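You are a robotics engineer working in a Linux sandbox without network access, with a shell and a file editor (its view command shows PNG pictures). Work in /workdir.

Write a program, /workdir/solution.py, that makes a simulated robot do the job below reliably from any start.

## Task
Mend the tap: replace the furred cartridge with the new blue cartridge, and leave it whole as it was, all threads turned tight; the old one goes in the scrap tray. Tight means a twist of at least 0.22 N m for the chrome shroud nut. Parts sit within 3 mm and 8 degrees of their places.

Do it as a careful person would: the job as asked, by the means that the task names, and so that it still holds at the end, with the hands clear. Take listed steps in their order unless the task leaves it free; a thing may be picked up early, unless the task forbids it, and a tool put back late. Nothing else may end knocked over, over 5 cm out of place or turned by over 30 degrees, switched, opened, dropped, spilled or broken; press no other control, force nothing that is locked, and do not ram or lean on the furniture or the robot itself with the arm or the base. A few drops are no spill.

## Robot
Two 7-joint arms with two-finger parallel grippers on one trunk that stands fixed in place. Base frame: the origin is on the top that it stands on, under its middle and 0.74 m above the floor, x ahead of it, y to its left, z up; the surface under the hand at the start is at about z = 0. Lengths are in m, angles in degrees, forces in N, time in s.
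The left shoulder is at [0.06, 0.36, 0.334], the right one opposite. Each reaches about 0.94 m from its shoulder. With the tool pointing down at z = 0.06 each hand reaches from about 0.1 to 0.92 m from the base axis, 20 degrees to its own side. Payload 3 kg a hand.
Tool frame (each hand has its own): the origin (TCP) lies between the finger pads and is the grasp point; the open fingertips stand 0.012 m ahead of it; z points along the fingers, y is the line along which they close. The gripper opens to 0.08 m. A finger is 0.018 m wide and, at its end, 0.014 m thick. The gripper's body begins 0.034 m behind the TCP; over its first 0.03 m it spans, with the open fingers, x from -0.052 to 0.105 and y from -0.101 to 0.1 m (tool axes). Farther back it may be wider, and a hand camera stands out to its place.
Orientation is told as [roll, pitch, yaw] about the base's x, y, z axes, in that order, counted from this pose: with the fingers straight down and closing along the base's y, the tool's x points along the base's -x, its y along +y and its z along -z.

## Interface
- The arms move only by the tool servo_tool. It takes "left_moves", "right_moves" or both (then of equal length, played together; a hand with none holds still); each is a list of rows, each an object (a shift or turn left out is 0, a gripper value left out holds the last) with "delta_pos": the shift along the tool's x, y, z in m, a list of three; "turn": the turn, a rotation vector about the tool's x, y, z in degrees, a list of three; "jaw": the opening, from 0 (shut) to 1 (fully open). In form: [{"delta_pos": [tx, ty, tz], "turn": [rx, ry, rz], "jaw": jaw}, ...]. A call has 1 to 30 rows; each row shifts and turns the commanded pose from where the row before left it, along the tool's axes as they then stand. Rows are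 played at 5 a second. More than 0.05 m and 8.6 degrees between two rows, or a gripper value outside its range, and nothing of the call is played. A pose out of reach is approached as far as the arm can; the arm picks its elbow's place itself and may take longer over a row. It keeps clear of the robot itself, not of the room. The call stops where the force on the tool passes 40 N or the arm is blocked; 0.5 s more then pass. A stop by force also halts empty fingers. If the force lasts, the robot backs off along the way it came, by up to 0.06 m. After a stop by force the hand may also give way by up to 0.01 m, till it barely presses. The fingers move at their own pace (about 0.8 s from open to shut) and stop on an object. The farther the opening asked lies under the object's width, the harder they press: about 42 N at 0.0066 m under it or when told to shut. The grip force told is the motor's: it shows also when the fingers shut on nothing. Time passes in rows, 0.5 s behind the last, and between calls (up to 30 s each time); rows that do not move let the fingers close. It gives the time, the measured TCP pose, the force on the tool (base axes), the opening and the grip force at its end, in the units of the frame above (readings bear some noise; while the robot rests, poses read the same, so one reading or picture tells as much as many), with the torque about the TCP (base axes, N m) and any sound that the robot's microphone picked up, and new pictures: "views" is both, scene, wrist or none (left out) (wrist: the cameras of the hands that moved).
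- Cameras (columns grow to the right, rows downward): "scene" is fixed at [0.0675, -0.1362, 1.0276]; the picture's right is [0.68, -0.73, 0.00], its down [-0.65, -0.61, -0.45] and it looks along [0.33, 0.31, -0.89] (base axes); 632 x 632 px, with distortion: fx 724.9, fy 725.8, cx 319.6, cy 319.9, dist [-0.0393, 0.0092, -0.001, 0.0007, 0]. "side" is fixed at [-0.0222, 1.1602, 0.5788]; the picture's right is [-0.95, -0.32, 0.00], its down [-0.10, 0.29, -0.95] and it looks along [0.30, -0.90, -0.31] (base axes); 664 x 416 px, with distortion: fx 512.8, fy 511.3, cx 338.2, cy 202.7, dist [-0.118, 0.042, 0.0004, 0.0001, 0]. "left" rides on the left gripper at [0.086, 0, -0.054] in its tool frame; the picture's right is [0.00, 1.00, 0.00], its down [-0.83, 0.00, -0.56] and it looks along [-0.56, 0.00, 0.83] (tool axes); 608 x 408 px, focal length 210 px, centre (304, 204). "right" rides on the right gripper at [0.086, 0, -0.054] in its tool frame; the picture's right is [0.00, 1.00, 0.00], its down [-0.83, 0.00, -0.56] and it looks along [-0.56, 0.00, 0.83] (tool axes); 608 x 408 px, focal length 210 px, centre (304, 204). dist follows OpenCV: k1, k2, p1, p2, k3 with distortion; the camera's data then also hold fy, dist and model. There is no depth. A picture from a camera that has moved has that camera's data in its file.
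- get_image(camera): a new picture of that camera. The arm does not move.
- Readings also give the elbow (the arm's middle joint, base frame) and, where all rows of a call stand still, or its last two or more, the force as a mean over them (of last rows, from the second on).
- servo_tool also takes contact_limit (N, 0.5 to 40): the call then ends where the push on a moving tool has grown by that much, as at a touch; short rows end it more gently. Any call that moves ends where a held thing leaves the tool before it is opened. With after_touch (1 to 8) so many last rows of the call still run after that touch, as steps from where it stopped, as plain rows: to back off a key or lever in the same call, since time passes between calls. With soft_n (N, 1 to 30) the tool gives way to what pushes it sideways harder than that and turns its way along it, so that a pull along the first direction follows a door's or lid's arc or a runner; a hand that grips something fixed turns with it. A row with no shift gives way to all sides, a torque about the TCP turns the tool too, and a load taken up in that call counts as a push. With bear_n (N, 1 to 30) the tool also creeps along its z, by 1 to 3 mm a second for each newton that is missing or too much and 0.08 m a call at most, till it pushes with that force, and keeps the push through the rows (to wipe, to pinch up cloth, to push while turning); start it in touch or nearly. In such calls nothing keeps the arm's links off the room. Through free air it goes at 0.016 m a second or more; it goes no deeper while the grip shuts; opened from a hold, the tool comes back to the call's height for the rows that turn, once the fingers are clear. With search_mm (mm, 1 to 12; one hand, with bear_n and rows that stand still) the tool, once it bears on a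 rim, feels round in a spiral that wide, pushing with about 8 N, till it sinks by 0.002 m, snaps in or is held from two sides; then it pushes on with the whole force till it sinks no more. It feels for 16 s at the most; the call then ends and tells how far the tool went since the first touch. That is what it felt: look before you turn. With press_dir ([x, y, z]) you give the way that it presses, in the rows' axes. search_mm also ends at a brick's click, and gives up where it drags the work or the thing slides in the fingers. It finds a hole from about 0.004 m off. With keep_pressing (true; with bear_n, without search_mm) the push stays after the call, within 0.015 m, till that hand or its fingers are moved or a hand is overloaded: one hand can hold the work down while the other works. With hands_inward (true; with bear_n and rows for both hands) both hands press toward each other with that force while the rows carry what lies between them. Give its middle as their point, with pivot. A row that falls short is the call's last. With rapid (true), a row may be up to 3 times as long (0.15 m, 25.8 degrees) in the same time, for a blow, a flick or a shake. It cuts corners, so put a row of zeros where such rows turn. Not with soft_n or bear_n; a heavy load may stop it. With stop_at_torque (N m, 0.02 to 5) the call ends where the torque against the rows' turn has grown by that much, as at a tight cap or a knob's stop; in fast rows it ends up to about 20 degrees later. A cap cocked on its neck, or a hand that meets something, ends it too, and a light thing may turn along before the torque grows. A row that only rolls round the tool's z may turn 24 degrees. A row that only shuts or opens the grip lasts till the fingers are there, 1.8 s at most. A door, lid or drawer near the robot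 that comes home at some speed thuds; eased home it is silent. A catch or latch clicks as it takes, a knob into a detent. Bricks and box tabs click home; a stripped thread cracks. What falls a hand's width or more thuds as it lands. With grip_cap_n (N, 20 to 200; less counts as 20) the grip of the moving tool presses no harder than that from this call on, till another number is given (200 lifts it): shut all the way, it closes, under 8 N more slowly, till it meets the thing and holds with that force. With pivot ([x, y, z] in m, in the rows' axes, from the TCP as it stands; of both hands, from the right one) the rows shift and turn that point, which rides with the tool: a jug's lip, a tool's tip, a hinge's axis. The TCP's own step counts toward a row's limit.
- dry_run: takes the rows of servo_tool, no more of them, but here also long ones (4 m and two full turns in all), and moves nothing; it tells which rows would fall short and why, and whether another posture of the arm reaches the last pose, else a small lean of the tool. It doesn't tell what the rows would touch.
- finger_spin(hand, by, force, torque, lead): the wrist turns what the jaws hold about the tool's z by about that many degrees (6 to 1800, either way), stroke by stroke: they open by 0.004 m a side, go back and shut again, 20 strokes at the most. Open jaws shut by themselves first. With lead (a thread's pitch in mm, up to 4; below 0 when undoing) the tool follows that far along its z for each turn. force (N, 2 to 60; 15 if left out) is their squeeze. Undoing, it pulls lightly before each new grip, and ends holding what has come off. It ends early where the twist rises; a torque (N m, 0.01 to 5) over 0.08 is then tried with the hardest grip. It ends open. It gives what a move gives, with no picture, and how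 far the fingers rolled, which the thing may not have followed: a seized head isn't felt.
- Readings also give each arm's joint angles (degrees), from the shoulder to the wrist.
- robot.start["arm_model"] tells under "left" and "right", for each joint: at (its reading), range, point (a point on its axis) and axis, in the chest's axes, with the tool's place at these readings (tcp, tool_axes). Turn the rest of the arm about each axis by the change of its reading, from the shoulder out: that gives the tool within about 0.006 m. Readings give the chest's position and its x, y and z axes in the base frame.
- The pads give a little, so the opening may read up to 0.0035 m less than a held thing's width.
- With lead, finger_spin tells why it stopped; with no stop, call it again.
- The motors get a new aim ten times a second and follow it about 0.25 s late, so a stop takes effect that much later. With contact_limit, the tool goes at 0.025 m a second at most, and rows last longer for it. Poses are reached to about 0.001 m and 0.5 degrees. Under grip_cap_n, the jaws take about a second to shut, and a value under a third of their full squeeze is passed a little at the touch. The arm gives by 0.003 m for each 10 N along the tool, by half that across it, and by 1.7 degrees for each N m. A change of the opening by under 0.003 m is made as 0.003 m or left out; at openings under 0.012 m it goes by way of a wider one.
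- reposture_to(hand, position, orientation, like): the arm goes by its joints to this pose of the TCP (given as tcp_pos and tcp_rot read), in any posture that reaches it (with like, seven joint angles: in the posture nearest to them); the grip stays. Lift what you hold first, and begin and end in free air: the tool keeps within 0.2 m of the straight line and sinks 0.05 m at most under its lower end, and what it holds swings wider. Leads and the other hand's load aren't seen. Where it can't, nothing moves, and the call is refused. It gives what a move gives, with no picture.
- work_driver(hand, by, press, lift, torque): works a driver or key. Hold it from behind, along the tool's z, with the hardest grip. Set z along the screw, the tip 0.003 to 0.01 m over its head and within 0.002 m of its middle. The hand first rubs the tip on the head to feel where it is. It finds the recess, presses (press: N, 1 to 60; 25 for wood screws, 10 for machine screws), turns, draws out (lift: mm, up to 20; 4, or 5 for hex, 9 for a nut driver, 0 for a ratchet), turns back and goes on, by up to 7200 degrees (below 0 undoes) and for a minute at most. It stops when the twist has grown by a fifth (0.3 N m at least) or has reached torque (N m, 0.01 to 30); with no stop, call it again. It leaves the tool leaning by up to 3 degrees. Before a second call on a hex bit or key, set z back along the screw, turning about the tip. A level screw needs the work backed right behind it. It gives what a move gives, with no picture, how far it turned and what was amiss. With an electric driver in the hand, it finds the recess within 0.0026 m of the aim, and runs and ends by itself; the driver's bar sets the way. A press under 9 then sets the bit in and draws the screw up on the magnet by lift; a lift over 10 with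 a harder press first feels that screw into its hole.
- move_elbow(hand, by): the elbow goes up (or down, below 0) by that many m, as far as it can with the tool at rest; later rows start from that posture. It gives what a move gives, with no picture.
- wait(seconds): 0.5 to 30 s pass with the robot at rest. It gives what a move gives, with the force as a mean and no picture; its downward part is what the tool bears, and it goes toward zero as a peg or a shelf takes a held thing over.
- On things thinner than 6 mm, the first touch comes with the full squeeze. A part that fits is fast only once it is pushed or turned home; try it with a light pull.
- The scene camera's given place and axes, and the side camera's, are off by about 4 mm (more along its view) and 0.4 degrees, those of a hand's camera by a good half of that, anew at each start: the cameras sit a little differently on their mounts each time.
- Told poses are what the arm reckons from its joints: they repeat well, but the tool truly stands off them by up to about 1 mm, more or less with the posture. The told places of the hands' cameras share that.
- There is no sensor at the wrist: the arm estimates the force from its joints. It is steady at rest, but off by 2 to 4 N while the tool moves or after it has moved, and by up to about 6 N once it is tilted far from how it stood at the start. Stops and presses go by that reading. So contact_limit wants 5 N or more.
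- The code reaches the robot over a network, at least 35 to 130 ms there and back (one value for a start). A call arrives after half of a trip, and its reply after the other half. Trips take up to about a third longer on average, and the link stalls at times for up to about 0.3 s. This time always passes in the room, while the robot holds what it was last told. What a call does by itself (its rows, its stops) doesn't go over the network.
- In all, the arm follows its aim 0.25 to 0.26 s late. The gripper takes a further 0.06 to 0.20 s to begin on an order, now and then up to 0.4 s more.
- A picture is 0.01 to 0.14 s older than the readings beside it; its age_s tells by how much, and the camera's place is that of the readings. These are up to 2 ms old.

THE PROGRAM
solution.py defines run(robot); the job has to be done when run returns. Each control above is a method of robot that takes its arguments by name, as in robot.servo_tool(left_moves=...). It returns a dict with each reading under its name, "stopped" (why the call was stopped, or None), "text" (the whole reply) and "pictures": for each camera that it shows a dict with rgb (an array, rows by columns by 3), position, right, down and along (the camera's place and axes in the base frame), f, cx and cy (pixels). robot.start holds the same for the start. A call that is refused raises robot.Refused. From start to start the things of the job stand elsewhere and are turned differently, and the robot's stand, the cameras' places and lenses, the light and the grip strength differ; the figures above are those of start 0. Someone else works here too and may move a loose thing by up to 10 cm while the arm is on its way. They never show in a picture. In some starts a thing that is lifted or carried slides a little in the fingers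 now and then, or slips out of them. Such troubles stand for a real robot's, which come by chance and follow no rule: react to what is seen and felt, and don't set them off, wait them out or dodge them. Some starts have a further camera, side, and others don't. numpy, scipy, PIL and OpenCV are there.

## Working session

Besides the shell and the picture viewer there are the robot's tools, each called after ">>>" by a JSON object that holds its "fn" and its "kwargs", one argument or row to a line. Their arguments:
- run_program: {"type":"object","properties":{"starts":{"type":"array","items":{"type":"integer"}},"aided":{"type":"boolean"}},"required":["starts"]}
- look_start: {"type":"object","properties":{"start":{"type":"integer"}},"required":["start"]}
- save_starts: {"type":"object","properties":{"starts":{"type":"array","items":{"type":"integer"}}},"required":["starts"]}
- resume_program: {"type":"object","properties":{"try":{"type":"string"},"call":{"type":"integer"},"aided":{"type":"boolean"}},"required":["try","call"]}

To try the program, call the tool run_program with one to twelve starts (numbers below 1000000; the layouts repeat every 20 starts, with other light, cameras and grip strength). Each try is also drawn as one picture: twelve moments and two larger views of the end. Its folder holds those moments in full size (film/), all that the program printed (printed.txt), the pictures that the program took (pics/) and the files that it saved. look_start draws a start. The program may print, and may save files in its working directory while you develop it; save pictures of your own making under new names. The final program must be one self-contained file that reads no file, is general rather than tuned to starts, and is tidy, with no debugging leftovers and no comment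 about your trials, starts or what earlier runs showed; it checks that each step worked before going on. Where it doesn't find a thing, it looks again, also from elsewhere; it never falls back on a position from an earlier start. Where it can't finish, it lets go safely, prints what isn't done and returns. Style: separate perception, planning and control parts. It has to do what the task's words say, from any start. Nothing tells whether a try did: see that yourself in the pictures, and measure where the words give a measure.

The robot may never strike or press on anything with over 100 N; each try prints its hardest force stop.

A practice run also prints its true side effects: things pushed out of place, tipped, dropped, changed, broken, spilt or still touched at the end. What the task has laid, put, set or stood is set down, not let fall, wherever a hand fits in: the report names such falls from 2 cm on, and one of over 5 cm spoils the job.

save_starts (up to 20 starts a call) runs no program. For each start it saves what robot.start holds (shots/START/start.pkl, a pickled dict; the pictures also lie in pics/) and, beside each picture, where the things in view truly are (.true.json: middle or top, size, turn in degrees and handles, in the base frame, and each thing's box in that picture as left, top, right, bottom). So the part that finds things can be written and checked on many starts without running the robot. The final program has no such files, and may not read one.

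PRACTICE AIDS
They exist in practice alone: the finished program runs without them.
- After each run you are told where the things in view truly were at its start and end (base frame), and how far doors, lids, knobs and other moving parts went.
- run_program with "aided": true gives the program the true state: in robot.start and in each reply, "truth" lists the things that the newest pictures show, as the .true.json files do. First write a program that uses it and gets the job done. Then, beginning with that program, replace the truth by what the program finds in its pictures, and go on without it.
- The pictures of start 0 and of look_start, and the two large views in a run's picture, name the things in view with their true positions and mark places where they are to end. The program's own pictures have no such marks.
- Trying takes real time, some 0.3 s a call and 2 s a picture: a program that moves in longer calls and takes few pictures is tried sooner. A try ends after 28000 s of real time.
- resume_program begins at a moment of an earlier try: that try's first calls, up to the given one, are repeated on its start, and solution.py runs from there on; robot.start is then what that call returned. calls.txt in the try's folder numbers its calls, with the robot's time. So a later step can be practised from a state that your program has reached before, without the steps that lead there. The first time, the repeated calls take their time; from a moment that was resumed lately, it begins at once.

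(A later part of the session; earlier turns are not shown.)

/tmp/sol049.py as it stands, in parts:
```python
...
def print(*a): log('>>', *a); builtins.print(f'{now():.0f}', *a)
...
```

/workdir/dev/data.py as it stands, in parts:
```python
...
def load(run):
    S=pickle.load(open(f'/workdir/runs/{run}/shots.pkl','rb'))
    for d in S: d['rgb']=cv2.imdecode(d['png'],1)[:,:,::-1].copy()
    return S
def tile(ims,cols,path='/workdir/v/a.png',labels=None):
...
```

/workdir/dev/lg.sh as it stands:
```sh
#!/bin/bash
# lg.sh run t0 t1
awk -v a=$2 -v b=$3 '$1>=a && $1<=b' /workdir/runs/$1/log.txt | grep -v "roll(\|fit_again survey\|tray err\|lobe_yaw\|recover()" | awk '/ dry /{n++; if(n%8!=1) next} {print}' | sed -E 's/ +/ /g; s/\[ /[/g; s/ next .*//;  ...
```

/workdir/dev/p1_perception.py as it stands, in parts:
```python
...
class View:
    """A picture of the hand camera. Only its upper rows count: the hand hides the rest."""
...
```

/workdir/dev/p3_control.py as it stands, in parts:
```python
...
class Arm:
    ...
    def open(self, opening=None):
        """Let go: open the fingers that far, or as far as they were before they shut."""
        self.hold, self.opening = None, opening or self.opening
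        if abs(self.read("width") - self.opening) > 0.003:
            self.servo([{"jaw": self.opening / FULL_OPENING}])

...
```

>>> {"fn": "run_program", "kwargs": {
  "starts": [88,89,90,91,92,93,94,95],
  "aided": true
}}

```text
start 88: the program ran to its end; ended at 1091 s after 838 calls; force stops 0; side effects: none; picture: runs/054_start88/film.png
truly, at the start (base frame, m): blue cartridge middle [0.267, 0.383, 0.042], turned -9.0 degrees; chrome shroud nut middle [0.385, 0.17, 0.104], turned -90.0 degrees; white tap head middle [0.385, 0.17, 0.137], turned -90.0 degrees; scrap top [0.415, 0.375, 0.016], turned -90.0 degrees; pillar tap leaflet middle [0.607, 0.277, 0.133], turned -87.0 degrees; pillar tap body middle [0.357, 0.17, 0.057], turned -90.0 degrees; yellow t-shirt middle [0.437, -0.095, 0.022], its own corners (two of the hem, then the upper outer ends) [[0.387, -0.118, 0.003], [0.441, -0.089, 0.002], [0.469, -0.157, 0.001], [0.393, 0.02, 0.002]], the middle of its top edge [0.482, -0.06, 0.002], 22% lying open; tap parts board middle [0.355, 0.265, 0.006], turned -90.0 degrees; scrap tray middle [0.415, 0.375, 0.023], turned -90.0 degrees
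truly, at the end (base frame, m): blue cartridge middle [0.384, 0.171, 0.108], turned -17.0 degrees; chrome shroud nut middle [0.385, 0.17, 0.104], turned 160.0 degrees; white tap head middle [0.385, 0.17, 0.137], turned -91.0 degrees; furred cartridge middle [0.395, 0.347, 0.046], turned -80.0 degrees; scrap top [0.415, 0.375, 0.016], turned -90.0 degrees; scrap tray middle [0.415, 0.375, 0.023], turned -90.0 degrees; tap parts board middle [0.355, 0.265, 0.006], turned -90.0 degrees; pillar tap leaflet middle [0.607, 0.277, 0.133], turned -87.0 degrees; pillar tap body middle [0.357, 0.17, 0.057], turned -90.0 degrees
77 Trying again: the hand was stopped on its way.
113 Trying again: the hand was stopped on its way.
170 Trying again: INJECTED drop of the blue cartridge.
225 Trying again: the hand was stopped on its way.
286 Trying again: the hand was stopped on its way.
383 Trying again: INJECTED drop of the head.
536 Trying again: INJECTED drop of the shroud nut.
636 Trying again: INJECTED drop of the furred cartridge.
776 Trying again: INJECTED drop of the shroud nut.
1091 The tap is mended.

start 89: the program ran to its end; ended at 2196 s after 1211 calls; force stops 0; side effects: none; picture: runs/054_start89/film.png
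truly, at the start (base frame, m): blue cartridge middle [0.233, 0.045, 0.042], turned 122.0 degrees; chrome shroud nut middle [0.385, -0.03, 0.104], turned -90.0 degrees; white tap head middle [0.385, -0.03, 0.137], turned -90.0 degrees; scrap top [0.391, 0.134, 0.016], turned -142.0 degrees; pillar tap leaflet middle [0.614, 0.095, 0.133], turned -88.0 degrees; scrap tray middle [0.391, 0.134, 0.023], turned -142.0 degrees; yellow t-shirt middle [0.437, -0.295, 0.022], its own corners (two of the hem, then the upper outer ends) [[0.386, -0.318, 0.003], [0.441, -0.289, 0.002], [0.469, -0.357, 0.001], [0.393, -0.18, 0.002]], the middle of its top edge [0.482, -0.26, 0.002], 22% lying open; tap parts board middle [0.355, 0.065, 0.006], turned -90.0 degrees; pillar tap body middle [0.357, -0.03, 0.057], turned -90.0 degrees
truly, at the end (base frame, m): blue cartridge middle [0.233, 0.045, 0.042], turned 122.0 degrees; chrome shroud nut middle [0.385, -0.03, 0.104], turned -90.0 degrees; white tap head middle [-0.052, -0.14, 0.021], turned 28.0 degrees; furred cartridge middle [0.385, -0.03, 0.108], turned -90.0 degrees; scrap top [0.391, 0.134, 0.016], turned -142.0 degrees; pillar tap body middle [0.357, -0.03, 0.057], turned -90.0 degrees; tap parts board middle [0.355, 0.065, 0.006], turned -90.0 degrees; scrap tray middle [0.391, 0.134, 0.023], turned -142.0 degrees; pillar tap leaflet middle [0.614, 0.095, 0.133], turned -88.0 degrees; yellow t-shirt middle [0.437, -0.295, 0.022], its own corners (two of the hem, then the upper outer ends) [[0.386, -0.318, 0.003], [0.441, -0.289, 0.002], [0.469, -0.357, 0.001], [0.393, -0.18, 0.002]], the middle of its top edge [0.482, -0.26, 0.002], 22% lying open; tray goods board middle [0.365, -0.125, -0.179], turned -90.0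 degrees
112 Trying again: INJECTED drop of the head.
331 Trying again: the head isn't to be found.
570 Trying again: the head isn't to be found.
795 Trying again: the head isn't to be found.
1016 Trying again: the head isn't to be found.
1252 Trying again: the head isn't to be found.
1484 Trying again: the head isn't to be found.
1717 Trying again: the head isn't to be found.
1964 Trying again: the head isn't to be found.
2196 Trying again: the head isn't to be found.
2196 Not done: take the head off; take the shroud nut off; put the furred cartridge in the tray; put the blue cartridge in; put the shroud nut on; tighten the shroud nut; put the head on; press the head home; look the work over.

start 90: the program ran to its end; ended at 941 s after 546 calls; force stops 0; side effects: none; picture: runs/054_start90/film.png
truly, at the start (base frame, m): blue cartridge middle [0.222, 0.321, 0.042], turned -162.0 degrees; chrome shroud nut middle [0.335, 0.17, 0.104], turned -90.0 degrees; white tap head middle [0.335, 0.17, 0.137], turned -90.0 degrees; scrap top [0.365, 0.375, 0.016], turned -90.0 degrees; pillar tap leaflet middle [0.554, 0.272, 0.133], turned -91.0 degrees; scrap tray middle [0.365, 0.375, 0.023], turned -90.0 degrees; east sash window middle [0.965, 0.15, 0.552], slid to 0.0 (shut 0.0, open 0.45); yellow t-shirt middle [0.387, -0.095, 0.022], its own corners (two of the hem, then the upper outer ends) [[0.337, -0.118, 0.003], [0.391, -0.089, 0.002], [0.419, -0.157, 0.001], [0.343, 0.02, 0.002]], the middle of its top edge [0.432, -0.06, 0.002], 22% lying open
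truly, at the end (base frame, m): blue cartridge middle [0.336, 0.169, 0.108], turned -173.0 degrees; chrome shroud nut middle [0.336, 0.169, 0.104], turned 16.0 degrees; white tap head middle [0.336, 0.169, 0.137], turned -90.0 degrees; furred cartridge middle [0.345, 0.346, 0.046], turned -85.0 degrees; scrap top [0.365, 0.375, 0.016], turned -90.0 degrees; scrap tray middle [0.365, 0.375, 0.023], turned -90.0 degrees; tap parts board middle [0.305, 0.265, 0.006], turned -90.0 degrees; pillar tap leaflet middle [0.554, 0.272, 0.133], turned -91.0 degrees; pillar tap body middle [0.308, 0.17, 0.057], turned -90.0 degrees
truly, parts that move: east sash window slides from 0 (shut) to 450 (open) mm: 0 at the start, 0 to 0 on the way, 0 at the end
145 Trying again: INJECTED drop of the head.
294 Trying again: INJECTED drop of the shroud nut.
481 Trying again: the shroud nut isn't where it was.
556 Trying again: INJECTED drop of the shroud nut.
801 Trying again: INJECTED drop of the head.
941 The tap is mended.

start 91: the program ran to its end; ended at 1250 s after 751 calls; force stops 0; side effects: none; picture: runs/054_start91/film.png
truly, at the start (base frame, m): blue cartridge middle [0.173, 0.065, 0.014], turned -91.0 degrees; chrome shroud nut middle [0.385, -0.03, 0.104], turned -90.0 degrees; white tap head middle [0.385, -0.03, 0.137], turned -90.0 degrees; scrap top [0.351, 0.149, 0.016], turned -178.0 degrees; pillar tap leaflet middle [0.604, 0.076, 0.133], turned -90.0 degrees; yellow t-shirt middle [0.437, -0.295, 0.022], its own corners (two of the hem, then the upper outer ends) [[0.386, -0.318, 0.003], [0.441, -0.289, 0.002], [0.469, -0.357, 0.001], [0.393, -0.18, 0.002]], the middle of its top edge [0.482, -0.26, 0.002], 22% lying open
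truly, at the end (base frame, m): blue cartridge middle [0.385, -0.03, 0.108], turned -73.0 degrees; chrome shroud nut middle [0.385, -0.03, 0.104], turned -62.0 degrees; white tap head middle [0.385, -0.03, 0.137], turned -89.0 degrees; furred cartridge middle [0.351, 0.148, 0.046], turned -75.0 degrees; scrap top [0.351, 0.149, 0.016], turned -178.0 degrees; scrap tray middle [0.351, 0.149, 0.023], turned -178.0 degrees; tap parts board middle [0.355, 0.065, 0.006], turned -90.0 degrees; pillar tap body middle [0.357, -0.03, 0.057], turned -90.0 degrees; pillar tap leaflet middle [0.604, 0.076, 0.133], turned -90.0 degrees
143 Trying again: INJECTED drop of the blue cartridge.
384 Trying again: INJECTED drop of the shroud nut.
534 Trying again: INJECTED drop of the blue cartridge.
702 Trying again: the shroud nut isn't where it was.
775 Trying again: the shroud nut slipped out of the fingers.
846 Trying again: INJECTED drop of the shroud nut.
1250 The tap is mended.

start 92: the program ran to its end; ended at 962 s after 553 calls; force stops 0; side effects: none; picture: runs/054_start92/film.png
truly, at the start (base frame, m): blue cartridge middle [0.171, 0.087, 0.014], turned -94.0 degrees; chrome shroud nut middle [0.385, -0.03, 0.104], turned -90.0 degrees; white tap head middle [0.385, -0.03, 0.137], turned -90.0 degrees; scrap top [0.382, 0.155, 0.016], turned -13.0 degrees; pillar tap leaflet middle [0.605, 0.09, 0.133], turned -90.0 degrees; yellow t-shirt middle [0.437, -0.295, 0.022], its own corners (two of the hem, then the upper outer ends) [[0.386, -0.318, 0.003], [0.441, -0.289, 0.002], [0.469, -0.357, 0.001], [0.393, -0.18, 0.002]], the middle of its top edge [0.482, -0.26, 0.002], 22% lying open; pillar tap body middle [0.357, -0.03, 0.057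], turned -90.0 degrees; scrap tray middle [0.382, 0.155, 0.023], turned -13.0 degrees
truly, at the end (base frame, m): blue cartridge middle [0.385, -0.029, 0.108], turned -57.0 degrees; chrome shroud nut middle [0.173, -0.031, 0.025], turned -40.0 degrees; white tap head middle [0.293, 0.023, 0.027], turned -108.0 degrees; scrap top [0.383, 0.158, 0.016], turned -13.0 degrees; pillar tap body middle [0.357, -0.03, 0.057], turned -90.0 degrees; tap parts board middle [0.355, 0.065, 0.006], turned -90.0 degrees; scrap tray middle [0.383, 0.158, 0.023], turned -13.0 degrees; yellow t-shirt middle [0.437, -0.295, 0.022], its own corners (two of the hem, then the upper outer ends) [[0.386, -0.318, 0.003], [0.441, -0.289, 0.002], [0.469, -0.357, 0.001], [0.393, -0.18, 0.002]], the middle of its top edge [0.482, -0.26, 0.002], 22% lying open
108 Trying again: INJECTED drop of the blue cartridge.
218 Trying again: INJECTED drop of the head.
376 Trying again: INJECTED drop of the shroud nut.
520 Trying again: INJECTED drop of the blue cartridge.
638 Trying again: INJECTED drop of the shroud nut.
728 Trying again: the shroud nut isn't where it was.
758 Trying again: the shroud nut isn't where it was.
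785 Trying again: the shroud nut isn't where it was.
814 Trying again: the shroud nut isn't where it was.
843 Trying again: the shroud nut isn't where it was.
870 Trying again: the shroud nut isn't where it was.
897 Trying again: the shroud nut isn't where it was.
930 Trying again: the shroud nut isn't where it was.
958 Trying again: the shroud nut isn't where it was.
962 Not done: put the shroud nut on; tighten the shroud nut; put the head on; press the head home; look the work over.

start 93: the program ran to its end; ended at 1062 s after 573 calls; force stops 0; side effects: none; picture: runs/054_start93/film.png
truly, at the start (base frame, m): blue cartridge middle [0.238, 0.058, 0.042], turned -165.0 degrees; chrome shroud nut middle [0.385, -0.03, 0.104], turned -90.0 degrees; white tap head middle [0.385, -0.03, 0.137], turned -90.0 degrees; scrap top [0.415, 0.175, 0.016], turned -90.0 degrees; pillar tap leaflet middle [0.613, 0.068, 0.133], turned -89.0 degrees; yellow t-shirt middle [0.437, -0.295, 0.022], its own corners (two of the hem, then the upper outer ends) [[0.386, -0.318, 0.003], [0.441, -0.289, 0.002], [0.469, -0.357, 0.001], [0.393, -0.18, 0.002]], the middle of its top edge [0.482, -0.26, 0.002], 22% lying open; scrap tray middle [0.415, 0.175, 0.023], turned -90.0 degrees; pillar tap body middle [0.357, -0.03, 0.057], turned -90.0 degrees; tap parts board middle [0.355, 0.065, 0.006], turned -90.0 degrees
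truly, at the end (base frame, m): blue cartridge middle [0.385, -0.03, 0.108], turned 170.0 degrees; chrome shroud nut middle [0.386, -0.03, 0.104], turned 23.0 degrees; white tap head middle [0.386, -0.03, 0.137], turned -90.0 degrees; furred cartridge middle [0.41, 0.175, 0.03], turned 13.0 degrees; scrap top [0.415, 0.175, 0.016], turned -90.0 degrees; scrap tray middle [0.415, 0.175, 0.023], turned -90.0 degrees; tap parts board middle [0.355, 0.065, 0.006], turned -90.0 degrees; pillar tap leaflet middle [0.613, 0.068, 0.133], turned -89.0 degrees; pillar tap body middle [0.358, -0.03, 0.057], turned -90.0 degrees
216 Trying again: INJECTED drop of the shroud nut.
326 Trying again: INJECTED drop of the furred cartridge.
385 Trying again: the furred cartridge isn't where it was.
515 Trying again: INJECTED drop of the blue cartridge.
642 Trying again: INJECTED drop of the shroud nut.
922 Trying again: INJECTED drop of the head.
1062 The tap is mended.

start 94: the program ran to its end; ended at 1033 s after 627 calls; force stops 0; side effects: none; picture: runs/054_start94/film.png
truly, at the start (base frame, m): blue cartridge middle [0.258, 0.231, 0.042], turned -99.0 degrees; chrome shroud nut middle [0.385, 0.12, 0.104], turned -90.0 degrees; white tap head middle [0.385, 0.12, 0.137], turned -90.0 degrees; scrap top [0.415, 0.325, 0.016], turned -90.0 degrees; scrap tray middle [0.415, 0.325, 0.023], turned -90.0 degrees; pillar tap leaflet middle [0.61, 0.195, 0.133], turned -93.0 degrees; pillar tap body middle [0.357, 0.12, 0.057], turned -90.0 degrees; tap parts board middle [0.355, 0.215, 0.006], turned -90.0 degrees; yellow t-shirt middle [0.437, -0.145, 0.022], its own corners (two of the hem, then the upper outer ends) [[0.387, -0.168, 0.003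], [0.441, -0.139, 0.002], [0.469, -0.207, 0.001], [0.393, -0.03, 0.002]], the middle of its top edge [0.482, -0.11, 0.002], 22% lying open
truly, at the end (base frame, m): blue cartridge middle [0.385, 0.121, 0.108], turned -115.0 degrees; chrome shroud nut middle [0.385, 0.12, 0.104], turned 66.0 degrees; white tap head middle [0.385, 0.12, 0.137], turned 134.0 degrees; furred cartridge middle [0.406, 0.315, 0.046], turned -83.0 degrees; scrap top [0.415, 0.325, 0.016], turned -90.0 degrees; scrap tray middle [0.415, 0.325, 0.023], turned -90.0 degrees; tap parts board middle [0.355, 0.215, 0.006], turned -90.0 degrees; pillar tap leaflet middle [0.61, 0.195, 0.133], turned -93.0 degrees; pillar tap body middle [0.357, 0.12, 0.057], turned -90.0 degrees
100 Trying again: INJECTED drop of the head.
349 Trying again: INJECTED drop of the shroud nut.
442 Trying again: INJECTED drop of the furred cartridge.
578 Trying again: the fingers didn't get the shroud nut.
644 Trying again: INJECTED drop of the shroud nut.
1033 The tap is mended.

start 95: the program ran to its end; ended at 711 s after 422 calls; force stops 0; side effects: none; picture: runs/054_start95/film.png
truly, at the start (base frame, m): blue cartridge middle [0.24, 0.274, 0.042], turned 103.0 degrees; chrome shroud nut middle [0.385, 0.07, 0.104], turned -90.0 degrees; white tap head middle [0.385, 0.07, 0.137], turned -90.0 degrees; scrap top [0.354, 0.233, 0.016], turned 103.0 degrees; pillar tap leaflet middle [0.605, 0.19, 0.133], turned -90.0 degrees; scrap tray middle [0.354, 0.233, 0.023], turned 103.0 degrees; pillar tap body middle [0.357, 0.07, 0.057], turned -90.0 degrees; yellow t-shirt middle [0.437, -0.195, 0.022], its own corners (two of the hem, then the upper outer ends) [[0.386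, -0.218, 0.003], [0.441, -0.189, 0.002], [0.469, -0.257, 0.001], [0.393, -0.08, 0.002]], the middle of its top edge [0.482, -0.16, 0.002], 22% lying open; tap parts board middle [0.355, 0.165, 0.006], turned -90.0 degrees
truly, at the end (base frame, m): blue cartridge middle [0.385, 0.071, 0.108], turned 77.0 degrees; chrome shroud nut middle [0.385, 0.071, 0.104], turned 2.0 degrees; white tap head middle [0.385, 0.071, 0.137], turned -90.0 degrees; furred cartridge middle [0.353, 0.235, 0.046], turned -79.0 degrees; scrap top [0.354, 0.233, 0.016], turned 103.0 degrees; scrap tray middle [0.354, 0.233, 0.023], turned 103.0 degrees; tap parts board middle [0.355, 0.165, 0.006], turned -90.0 degrees; pillar tap body middle [0.358, 0.071, 0.057], turned -90.0 degrees; pillar tap leaflet middle [0.605, 0.19, 0.133], turned -90.0 degrees
78 Trying again: INJECTED drop of the blue cartridge.
253 Trying again: INJECTED drop of the shroud nut.
711 The tap is mended.
```

```bash
cd /workdir/dev; F='examine \(head\|OLD\|NEW\)\|clings\|reposture'; ./lg.sh 054_start92 700 790 130 | grep -v "$F"; ./py - <<'E'
from off import *
S=load('054_start92'); X=[d for d in S if d['t']>700][:6]
tile([View(d,S[-1]['mount']).rgb.clip(0,255) for d in X[-3:]]+[d['rgb'] for d in S[-3:]],3,labels=[d['tag'][-30:] for d in X[-3:]+S[-3:]])
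E
```

```text
 705.5 feel_down(0.0294,0.0140) -> True <[174.4 -28.4 28.6] y230 t60> w 48.3 F [0.9 1.8 0. ]
 708.2 fit_again set_down NUT at [171.3 -30.5 24.5] lean 90 score 0.54 err [-1.7 0.5 -0.5] tilt 90 
 708.2 fit_again set_down NUT at [171.3 -30.5 24.5] lean 90 score 0.54 err [-1.7 0.5 -0.5] tilt 90 
 708.2 fit_again set_down NUT at [171.3 -30.5 24.5] lean 90 score 0.54 err [-1.7 0.5 -0.5] tilt 90 
 718.3 fit_loose examine NUT at [171.2 -29.9 24.5] lean 90 score 0.41 err [-1.8 1.1 -0.5] tilt 90
 718.3 rearrange(NUT,.,.)
 718.3 take_loose(NUT,.,.,<[174.7 -25.6 24.5] y231 t-15>)
 728.3 fit_again take_loose NUT at [171.4 -32.4 24.5] lean 90 score 0.12 err [-1.6 -1.4 -0.5] tilt 90 
 728.3 fit_again take_loose NUT at [171.4 -32.4 24.5] lean 90 score 0.12 err [-1.6 -1.4 -0.5] tilt 90 
 728.3 >> Trying again: the NUT isn't where it was.
 732.6 put_on(NUT)
 743.8 fit_on_tap sight_tap NEW at [385.5 -29.1 108. ] lean 0 score 0.53 err [0.5 -0.1 0. ] tilt 0 
 752.5 fit_loose examine NUT at [171.1 -30. 24.5] lean 90 score 0.42 err [-1.9 1. -0.5] tilt 90
 752.5 fit_askew examine NUT at [172.7 -29.5 26. ] lean 87 score 0.48 err [-0.3 1.5 1. ] tilt 90 
 752.5 rearrange(NUT,.,.)
 752.5 take_loose(NUT,.,.,<[174.7 -25.8 24.5] y230 t-15>)
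 758.1 fit_again take_loose NUT at [170.6 -32.5 24.5] lean 90 score 0.13 err [-2.4 -1.5 -0.5] tilt 90 
 758.1 fit_again take_loose NUT at [172.5 -35.8 24.5] lean 90 score 0.13 err [-0.5 -4.8 -0.5] tilt 90 
 758.1 >> Trying again: the NUT isn't where it was.
 761.4 put_on(NUT)
 771.1 fit_on_tap sight_tap NEW at [385.4 -28.9 108. ] lean 0 score 0.53 err [0.4 0.1 0. ] tilt 0 
 779.7 fit_loose examine NUT at [172.5 -30.5 24.5] lean 90 score 0.37 err [-0.5 0.5 -0.5] tilt 90
 779.7 rearrange(NUT,.,.)
 779.7 take_loose(NUT,.,.,<[176. -26.4 24.5] y230 t-15>)
 784.6 fit_again take_loose NUT at [170.9 -32.7 24.5] lean 90 score 0.14 err [-2.1 -1.7 -0.5] tilt 90 
 784.6 fit_again take_loose NUT at [170.9 -32.7 24.5] lean 90 score 0.14 err [-2.1 -1.7 -0.5] tilt 90 
 784.6 >> Trying again: the NUT isn't where it was.
 788.0 put_on(NUT)
```

```bash
cd /workdir/dev; awk '$1>=55 && $1<=290' ../runs/054_start88/log.txt | grep "note\|>>\|take_loose(\|set_down(\|examine blue\|rearr\|locate" | sed -E 's/ +/ /g' | cut -c1-200
```

```text
 66.2 fit_loose examine blue cartridge at [266.1 382.5 42. ] lean 0 score 0.51 err [-0.9 -0.5 -0. ] tilt 0 next [(90, 0.17), (90, 0.13)] 
 66.2 rearrange(blue cartridge,.,.)
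 66.2 take_loose(blue cartridge,.,.,<[266.1 382.5 39. ] y-21 t15>)
 75.2 note [302.5 382.2 139.4] ['right hand out of reach, approached as far as the arm can: row 4 (row 4: the arm would meet the other arm; short by 0.004 m and 7.']
 77.1 >> Trying again: the hand was stopped on its way.
 77.1 note [302.6 382.1 139.6] ['right hand out of reach, approached as far as the arm can: row 1 (row 1: the arm would meet the other arm; short by 0.009 m and 0.']
 79.8 note [301.1 381.1 300.8] ['right hand out of reach, approached as far as the arm can: row 3 (row 3: the arm is stretched; short by 0.008 m and 0.0 degrees)']
 94.9 fit_loose examine blue cartridge at [266. 382.6 42. ] lean 0 score 0.54 err [-1. -0.4 -0. ] tilt 0 next [(90, 0.15), (90, 0.14)] 
 94.9 rearrange(blue cartridge,.,.)
 94.9 take_loose(blue cartridge,.,.,<[266. 382.6 39. ] y149 t-8>)
 111.4 set_down(<[179. 121. 27.] y149 t-8>)
 111.4 note [265.9 382.1 116.8] ['right hand out of reach, approached as far as the arm can: row 3 (row 3: the arm would meet the other arm; short by 0.012 m and 0.']
 113.2 >> Trying again: the hand was stopped on its way.
 113.2 note [266.2 382.2 116.9] ['right hand out of reach, approached as far as the arm can: row 1 (row 1: the arm would meet the other arm; short by 0.009 m and 0.']
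 116.2 note [266.2 382.2 116.8] ['right hand out of reach, approached as far as the arm can: row 1 (row 1: the arm would meet the other arm; short by 0.017 m and 0.']
 117.0 note [266.2 382.2 116.8] ['right hand out of reach, approached as far as the arm can: row 1 (row 1: the arm would meet the other arm; short by 0.038 m and 0.']
 132.3 fit_loose locate blue cartridge at [265.1 382.4 42. ] lean 0 score 0.53 err [-0.9 -0.6 -0. ] tilt 0 next [(90, 0.16), (90, 0.15)] [2.5s]
 132.3 note [305.1 381.2 320.1] ['right hand out of reach, approached as far as the arm can: row 4 (row 4: the arm is stretched; short by 0.024 m and 0.0 degrees)']
 150.7 fit_loose examine blue cartridge at [265. 382.2 42. ] lean 0 score 0.50 err [-1. -0.8 -0. ] tilt 0 next [(90, 0.15), (90, 0.12)] 
 150.7 rearrange(blue cartridge,.,.)
 150.7 take_loose(blue cartridge,.,.,<[265. 382.2 39. ] y150 t-8>)
 167.4 set_down(<[179. 121. 27.] y150 t-8>)
 167.4 note [265.3 382.5 117.7] ['right hand out of reach, approached as far as the arm can: row 3 (row 3: the arm would meet the other arm; short by 0.012 m and 0.']
 169.3 DROP ('blue cartridge', 'rearrange(blue cartridge,.,.)') <[265.3 382.5 117.7] y150 t-8>
 170.5 >> Trying again: INJECTED drop of the blue cartridge.
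 171.5 note [265.2 382.6 117.5] ['right hand out of reach, approached as far as the arm can: row 1 (row 1: the arm would meet the other arm; short by 0.009 m and 0.']
 172.3 note [265.2 382.6 117.4] ['right hand out of reach, approached as far as the arm can: row 1 (row 1: the arm would meet the other arm; short by 0.016 m and 0.']
 173.0 note [265.2 382.6 117.4] ['right hand out of reach, approached as far as the arm can: row 1 (row 1: the arm would meet the other arm; short by 0.037 m and 0.']
 189.1 fit_loose locate blue cartridge at [266.2 382.1 42. ] lean 0 score 0.52 err [-0.8 0.1 -0. ] tilt 0 next [(90, 0.14), (90, 0.13)] [2.7s]
 207.6 fit_loose examine blue cartridge at [266.3 382.1 42. ] lean 0 score 0.52 err [-0.7 0.1 -0. ] tilt 0 next [(90, 0.18), (90, 0.14)] 
 207.6 rearrange(blue cartridge,.,.)
 207.6 take_loose(blue cartridge,.,.,<[266.3 382.1 39. ] y149 t-8>)
 223.4 set_down(<[179. 121. 27.] y149 t-8>)
 223.4 note [267.1 381.7 106.2] ['right hand out of reach, approached as far as the arm can: row 3 (row 3: the arm would meet the other arm; short by 0.022 m and 0.']
 224.7 >> Trying again: the hand was stopped on its way.
 224.7 note [266.9 381.3 125.2] ['right hand out of reach, approached as far as the arm can: row 3 (row 3: the arm would meet the other arm; short by 0.009 m and 0.']
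 240.9 note [265.6 382.2 102.2] ['right hand out of reach, approached as far as the arm can: row 4 (row 4: the arm would meet the other arm; short by 0.008 m and 0.']
 242.2 note [265.8 382.2 102.4] ['right hand out of reach, approached as far as the arm can: row 1 (row 1: the arm would meet the other arm; short by 0.04 m and 0.0']
 259.1 fit_loose locate blue cartridge at [264.9 382.8 42. ] lean 0 score 0.53 err [-1.1 -0.2 -0. ] tilt 0 next [(0, 0.53), (90, 0.13)] [2.7s]
 277.3 fit_loose examine blue cartridge at [264.8 382.5 42. ] lean 0 score 0.53 err [-1.2 -0.5 -0. ] tilt 0 next [(90, 0.15), (90, 0.14)] 
 277.3 rearrange(blue cartridge,.,.)
 277.3 take_loose(blue cartridge,.,.,<[264.8 382.5 39. ] y150 t-8>)
 277.3 note [278.8 354.3 133.9] ['right hand out of reach, approached as far as the arm can: row 5 (row 5: the arm would meet the other arm; short by 0.007 m and 6.']
 286.3 >> Trying again: the hand was stopped on its way.
 286.3 note [278.4 354.3 133.9] ['right hand out of reach, approached as far as the arm can: row 1 (row 1: the arm would meet the other arm; short by 0.009 m and 0.']
 287.1 note [278.4 354.3 133.9] ['right hand out of reach, approached as far as the arm can: row 1 (row 1: the arm would meet the other arm; short by 0.017 m and 0.']
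 287.9 note [278.4 354.3 133.9] ['right hand out of reach, approached as far as the arm can: row 1 (row 1: the arm would meet the other arm; short by 0.035 m and 0.']
```

```bash
cd /workdir/dev; for r in $(ls -d ../runs/*_start{8,28,48,68,10,30,50,70,90,19,39,59,79} 2>/dev/null); do [ -f $r/log.txt ] && echo "$(basename $r) $(grep -c 'meet the other arm' <(grep note $r/log.txt)) $(grep -c 'stopped on its way' $r/log.txt) $(grep -m2 'take_loose(blue\|set_down(' $r/log.txt | sed -E 's/ +/ /g; s/blue cartridge,.,.,//' | tr '\n' ' ')"; done | tail -22; awk '$1>=286 && $1<=350' ../runs/054_start88/log.txt | grep "take_loose(\|set_down(" | sed -E 's/ +/ /g' | cut -c1-100; ./py - <<'E'
import pickle,numpy as np
st=pickle.load(open('/workdir/shots/8/start.pkl','rb'))
for j in st['arm_model']['left']['joints'] if 'joints' in st['arm_model']['left'] else [st['arm_model']['left']]: print(j)
E
```

```text
017_start8 0 0 
023_start19 0 0  66.6 take_loose(<[181.6 223.2 39. ] y-27 t23>)  81.5 set_down(<[251. -14. 27.] y-27 t23>) 
023_start8 0 0 
024_start10 0 0  69.4 take_loose(<[222. 320.8 39. ] y162 t-15>)  84.5 set_down(<[215. 112. 39.] y72 t-15>) 
024_start8 0 1  66.7 take_loose(<[267.8 383.2 39. ] y-11 t15>)  80.0 set_down(<[296. 31. 27.] y-26 t15>) 
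026_start10 0 0  69.8 take_loose(<[222. 320.8 39. ] y162 t-15>)  85.2 set_down(<[215. 112. 39.] y72 t-15>) 
027_start8 0 0  68.0 take_loose(<[267.5 383.3 39. ] y-11 t15>)  81.2 set_down(<[305. 31. 27.] y-41 t15>) 
039_start39 0 0  59.4 take_loose(<[182.3 223.1 39. ] y-17 t15>)  74.5 set_down(<[260. -14. 27.] y-32 t15>) 
042_start48 1 1  64.9 take_loose(<[267.1 383.1 39. ] y159 t-15>)  92.9 take_loose(<[267.4 383. 39. ] y129 t-15>) 
042_start50 0 0  69.1 take_loose(<[223.3 321.9 39. ] y172 t-15>)  86.3 set_down(<[188. 31. 27.] y157 t-15>) 
049_start59 0 0  58.3 take_loose(<[181. 222.8 39. ] y-17 t15>)  72.7 set_down(<[188. -14. 27.] y-17 t15>) 
049_start68 4 1  62.3 take_loose(<[268.2 382.6 39. ] y159 t-15>)  81.6 take_loose(<[268.5 382.5 39. ] y269 t15>) 
050_start70 4 1  60.3 take_loose(<[221.7 321.3 39. ] y162 t-15>)  77.1 set_down(<[188. 31. 27.] y162 t-15>) 
051_start70 4 0  61.7 take_loose(<[221.9 321.2 39. ] y162 t-15>)  77.7 set_down(<[188. 31. 27.] y162 t-15>) 
053_start79 0 0  59.0 take_loose(<[182.4 223. 39. ] y133 t-8>)  74.0 set_down(<[188. -14. 27.] y133 t-8>) 
054_start90 0 0  62.7 take_loose(<[222.4 319.8 39. ] y162 t-15>)  78.6 set_down(<[188. 31. 27.] y162 t-15>) 
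 297.3 take_loose(blue cartridge,.,.,<[264.5 382.6 39. ] y-20 t15>)
 315.3 set_down(<[233. 31. 27.] y-20 t15>)
{'at': [-4.73, -43.48, -3.55, 147.66, -2.53, 75.78, -6.67], 'range': [[-164.0, 164.0], [-99.0, 99.0], [-164.0, 164.0], [6.0, 174.0], [-164.0, 164.0], [-33.0, 179.0], [-209.0, 119.0]], 'point': [[0.06, 0.36, 0.0], [0.06, 0.36, 0.0], [-0.1567, 0.3421, 0.2293], [-0.0976, 0.3521, 0.286], [0.2918, 0.4014, 0.2715], [0.2918, 0.4014, 0.2715], [0.3792, 0.4117, 0.1645]], 'axis': [[0.0, 0.0, -1.0], [-0.0825, 0.9966, 0.0], [0.6857, 0.0568, -0.7256], [-0.1271, 0.991, -0.0426], [-0.9627, -0.1129, 0.2457], [-0.1165, 0.9932, 0.0001], [0.0, -0.0001, 1.0]], 'slides': [False, False, False, False, False, False, False], 'tcp': [0.3792, 0.4117, 0.0645], 'tool_axes': [[-1.0, -0.0004, 0.0], [-0.0004, 1.0, 0.0001], [0.0, 0.0001, -1.0]]}
```

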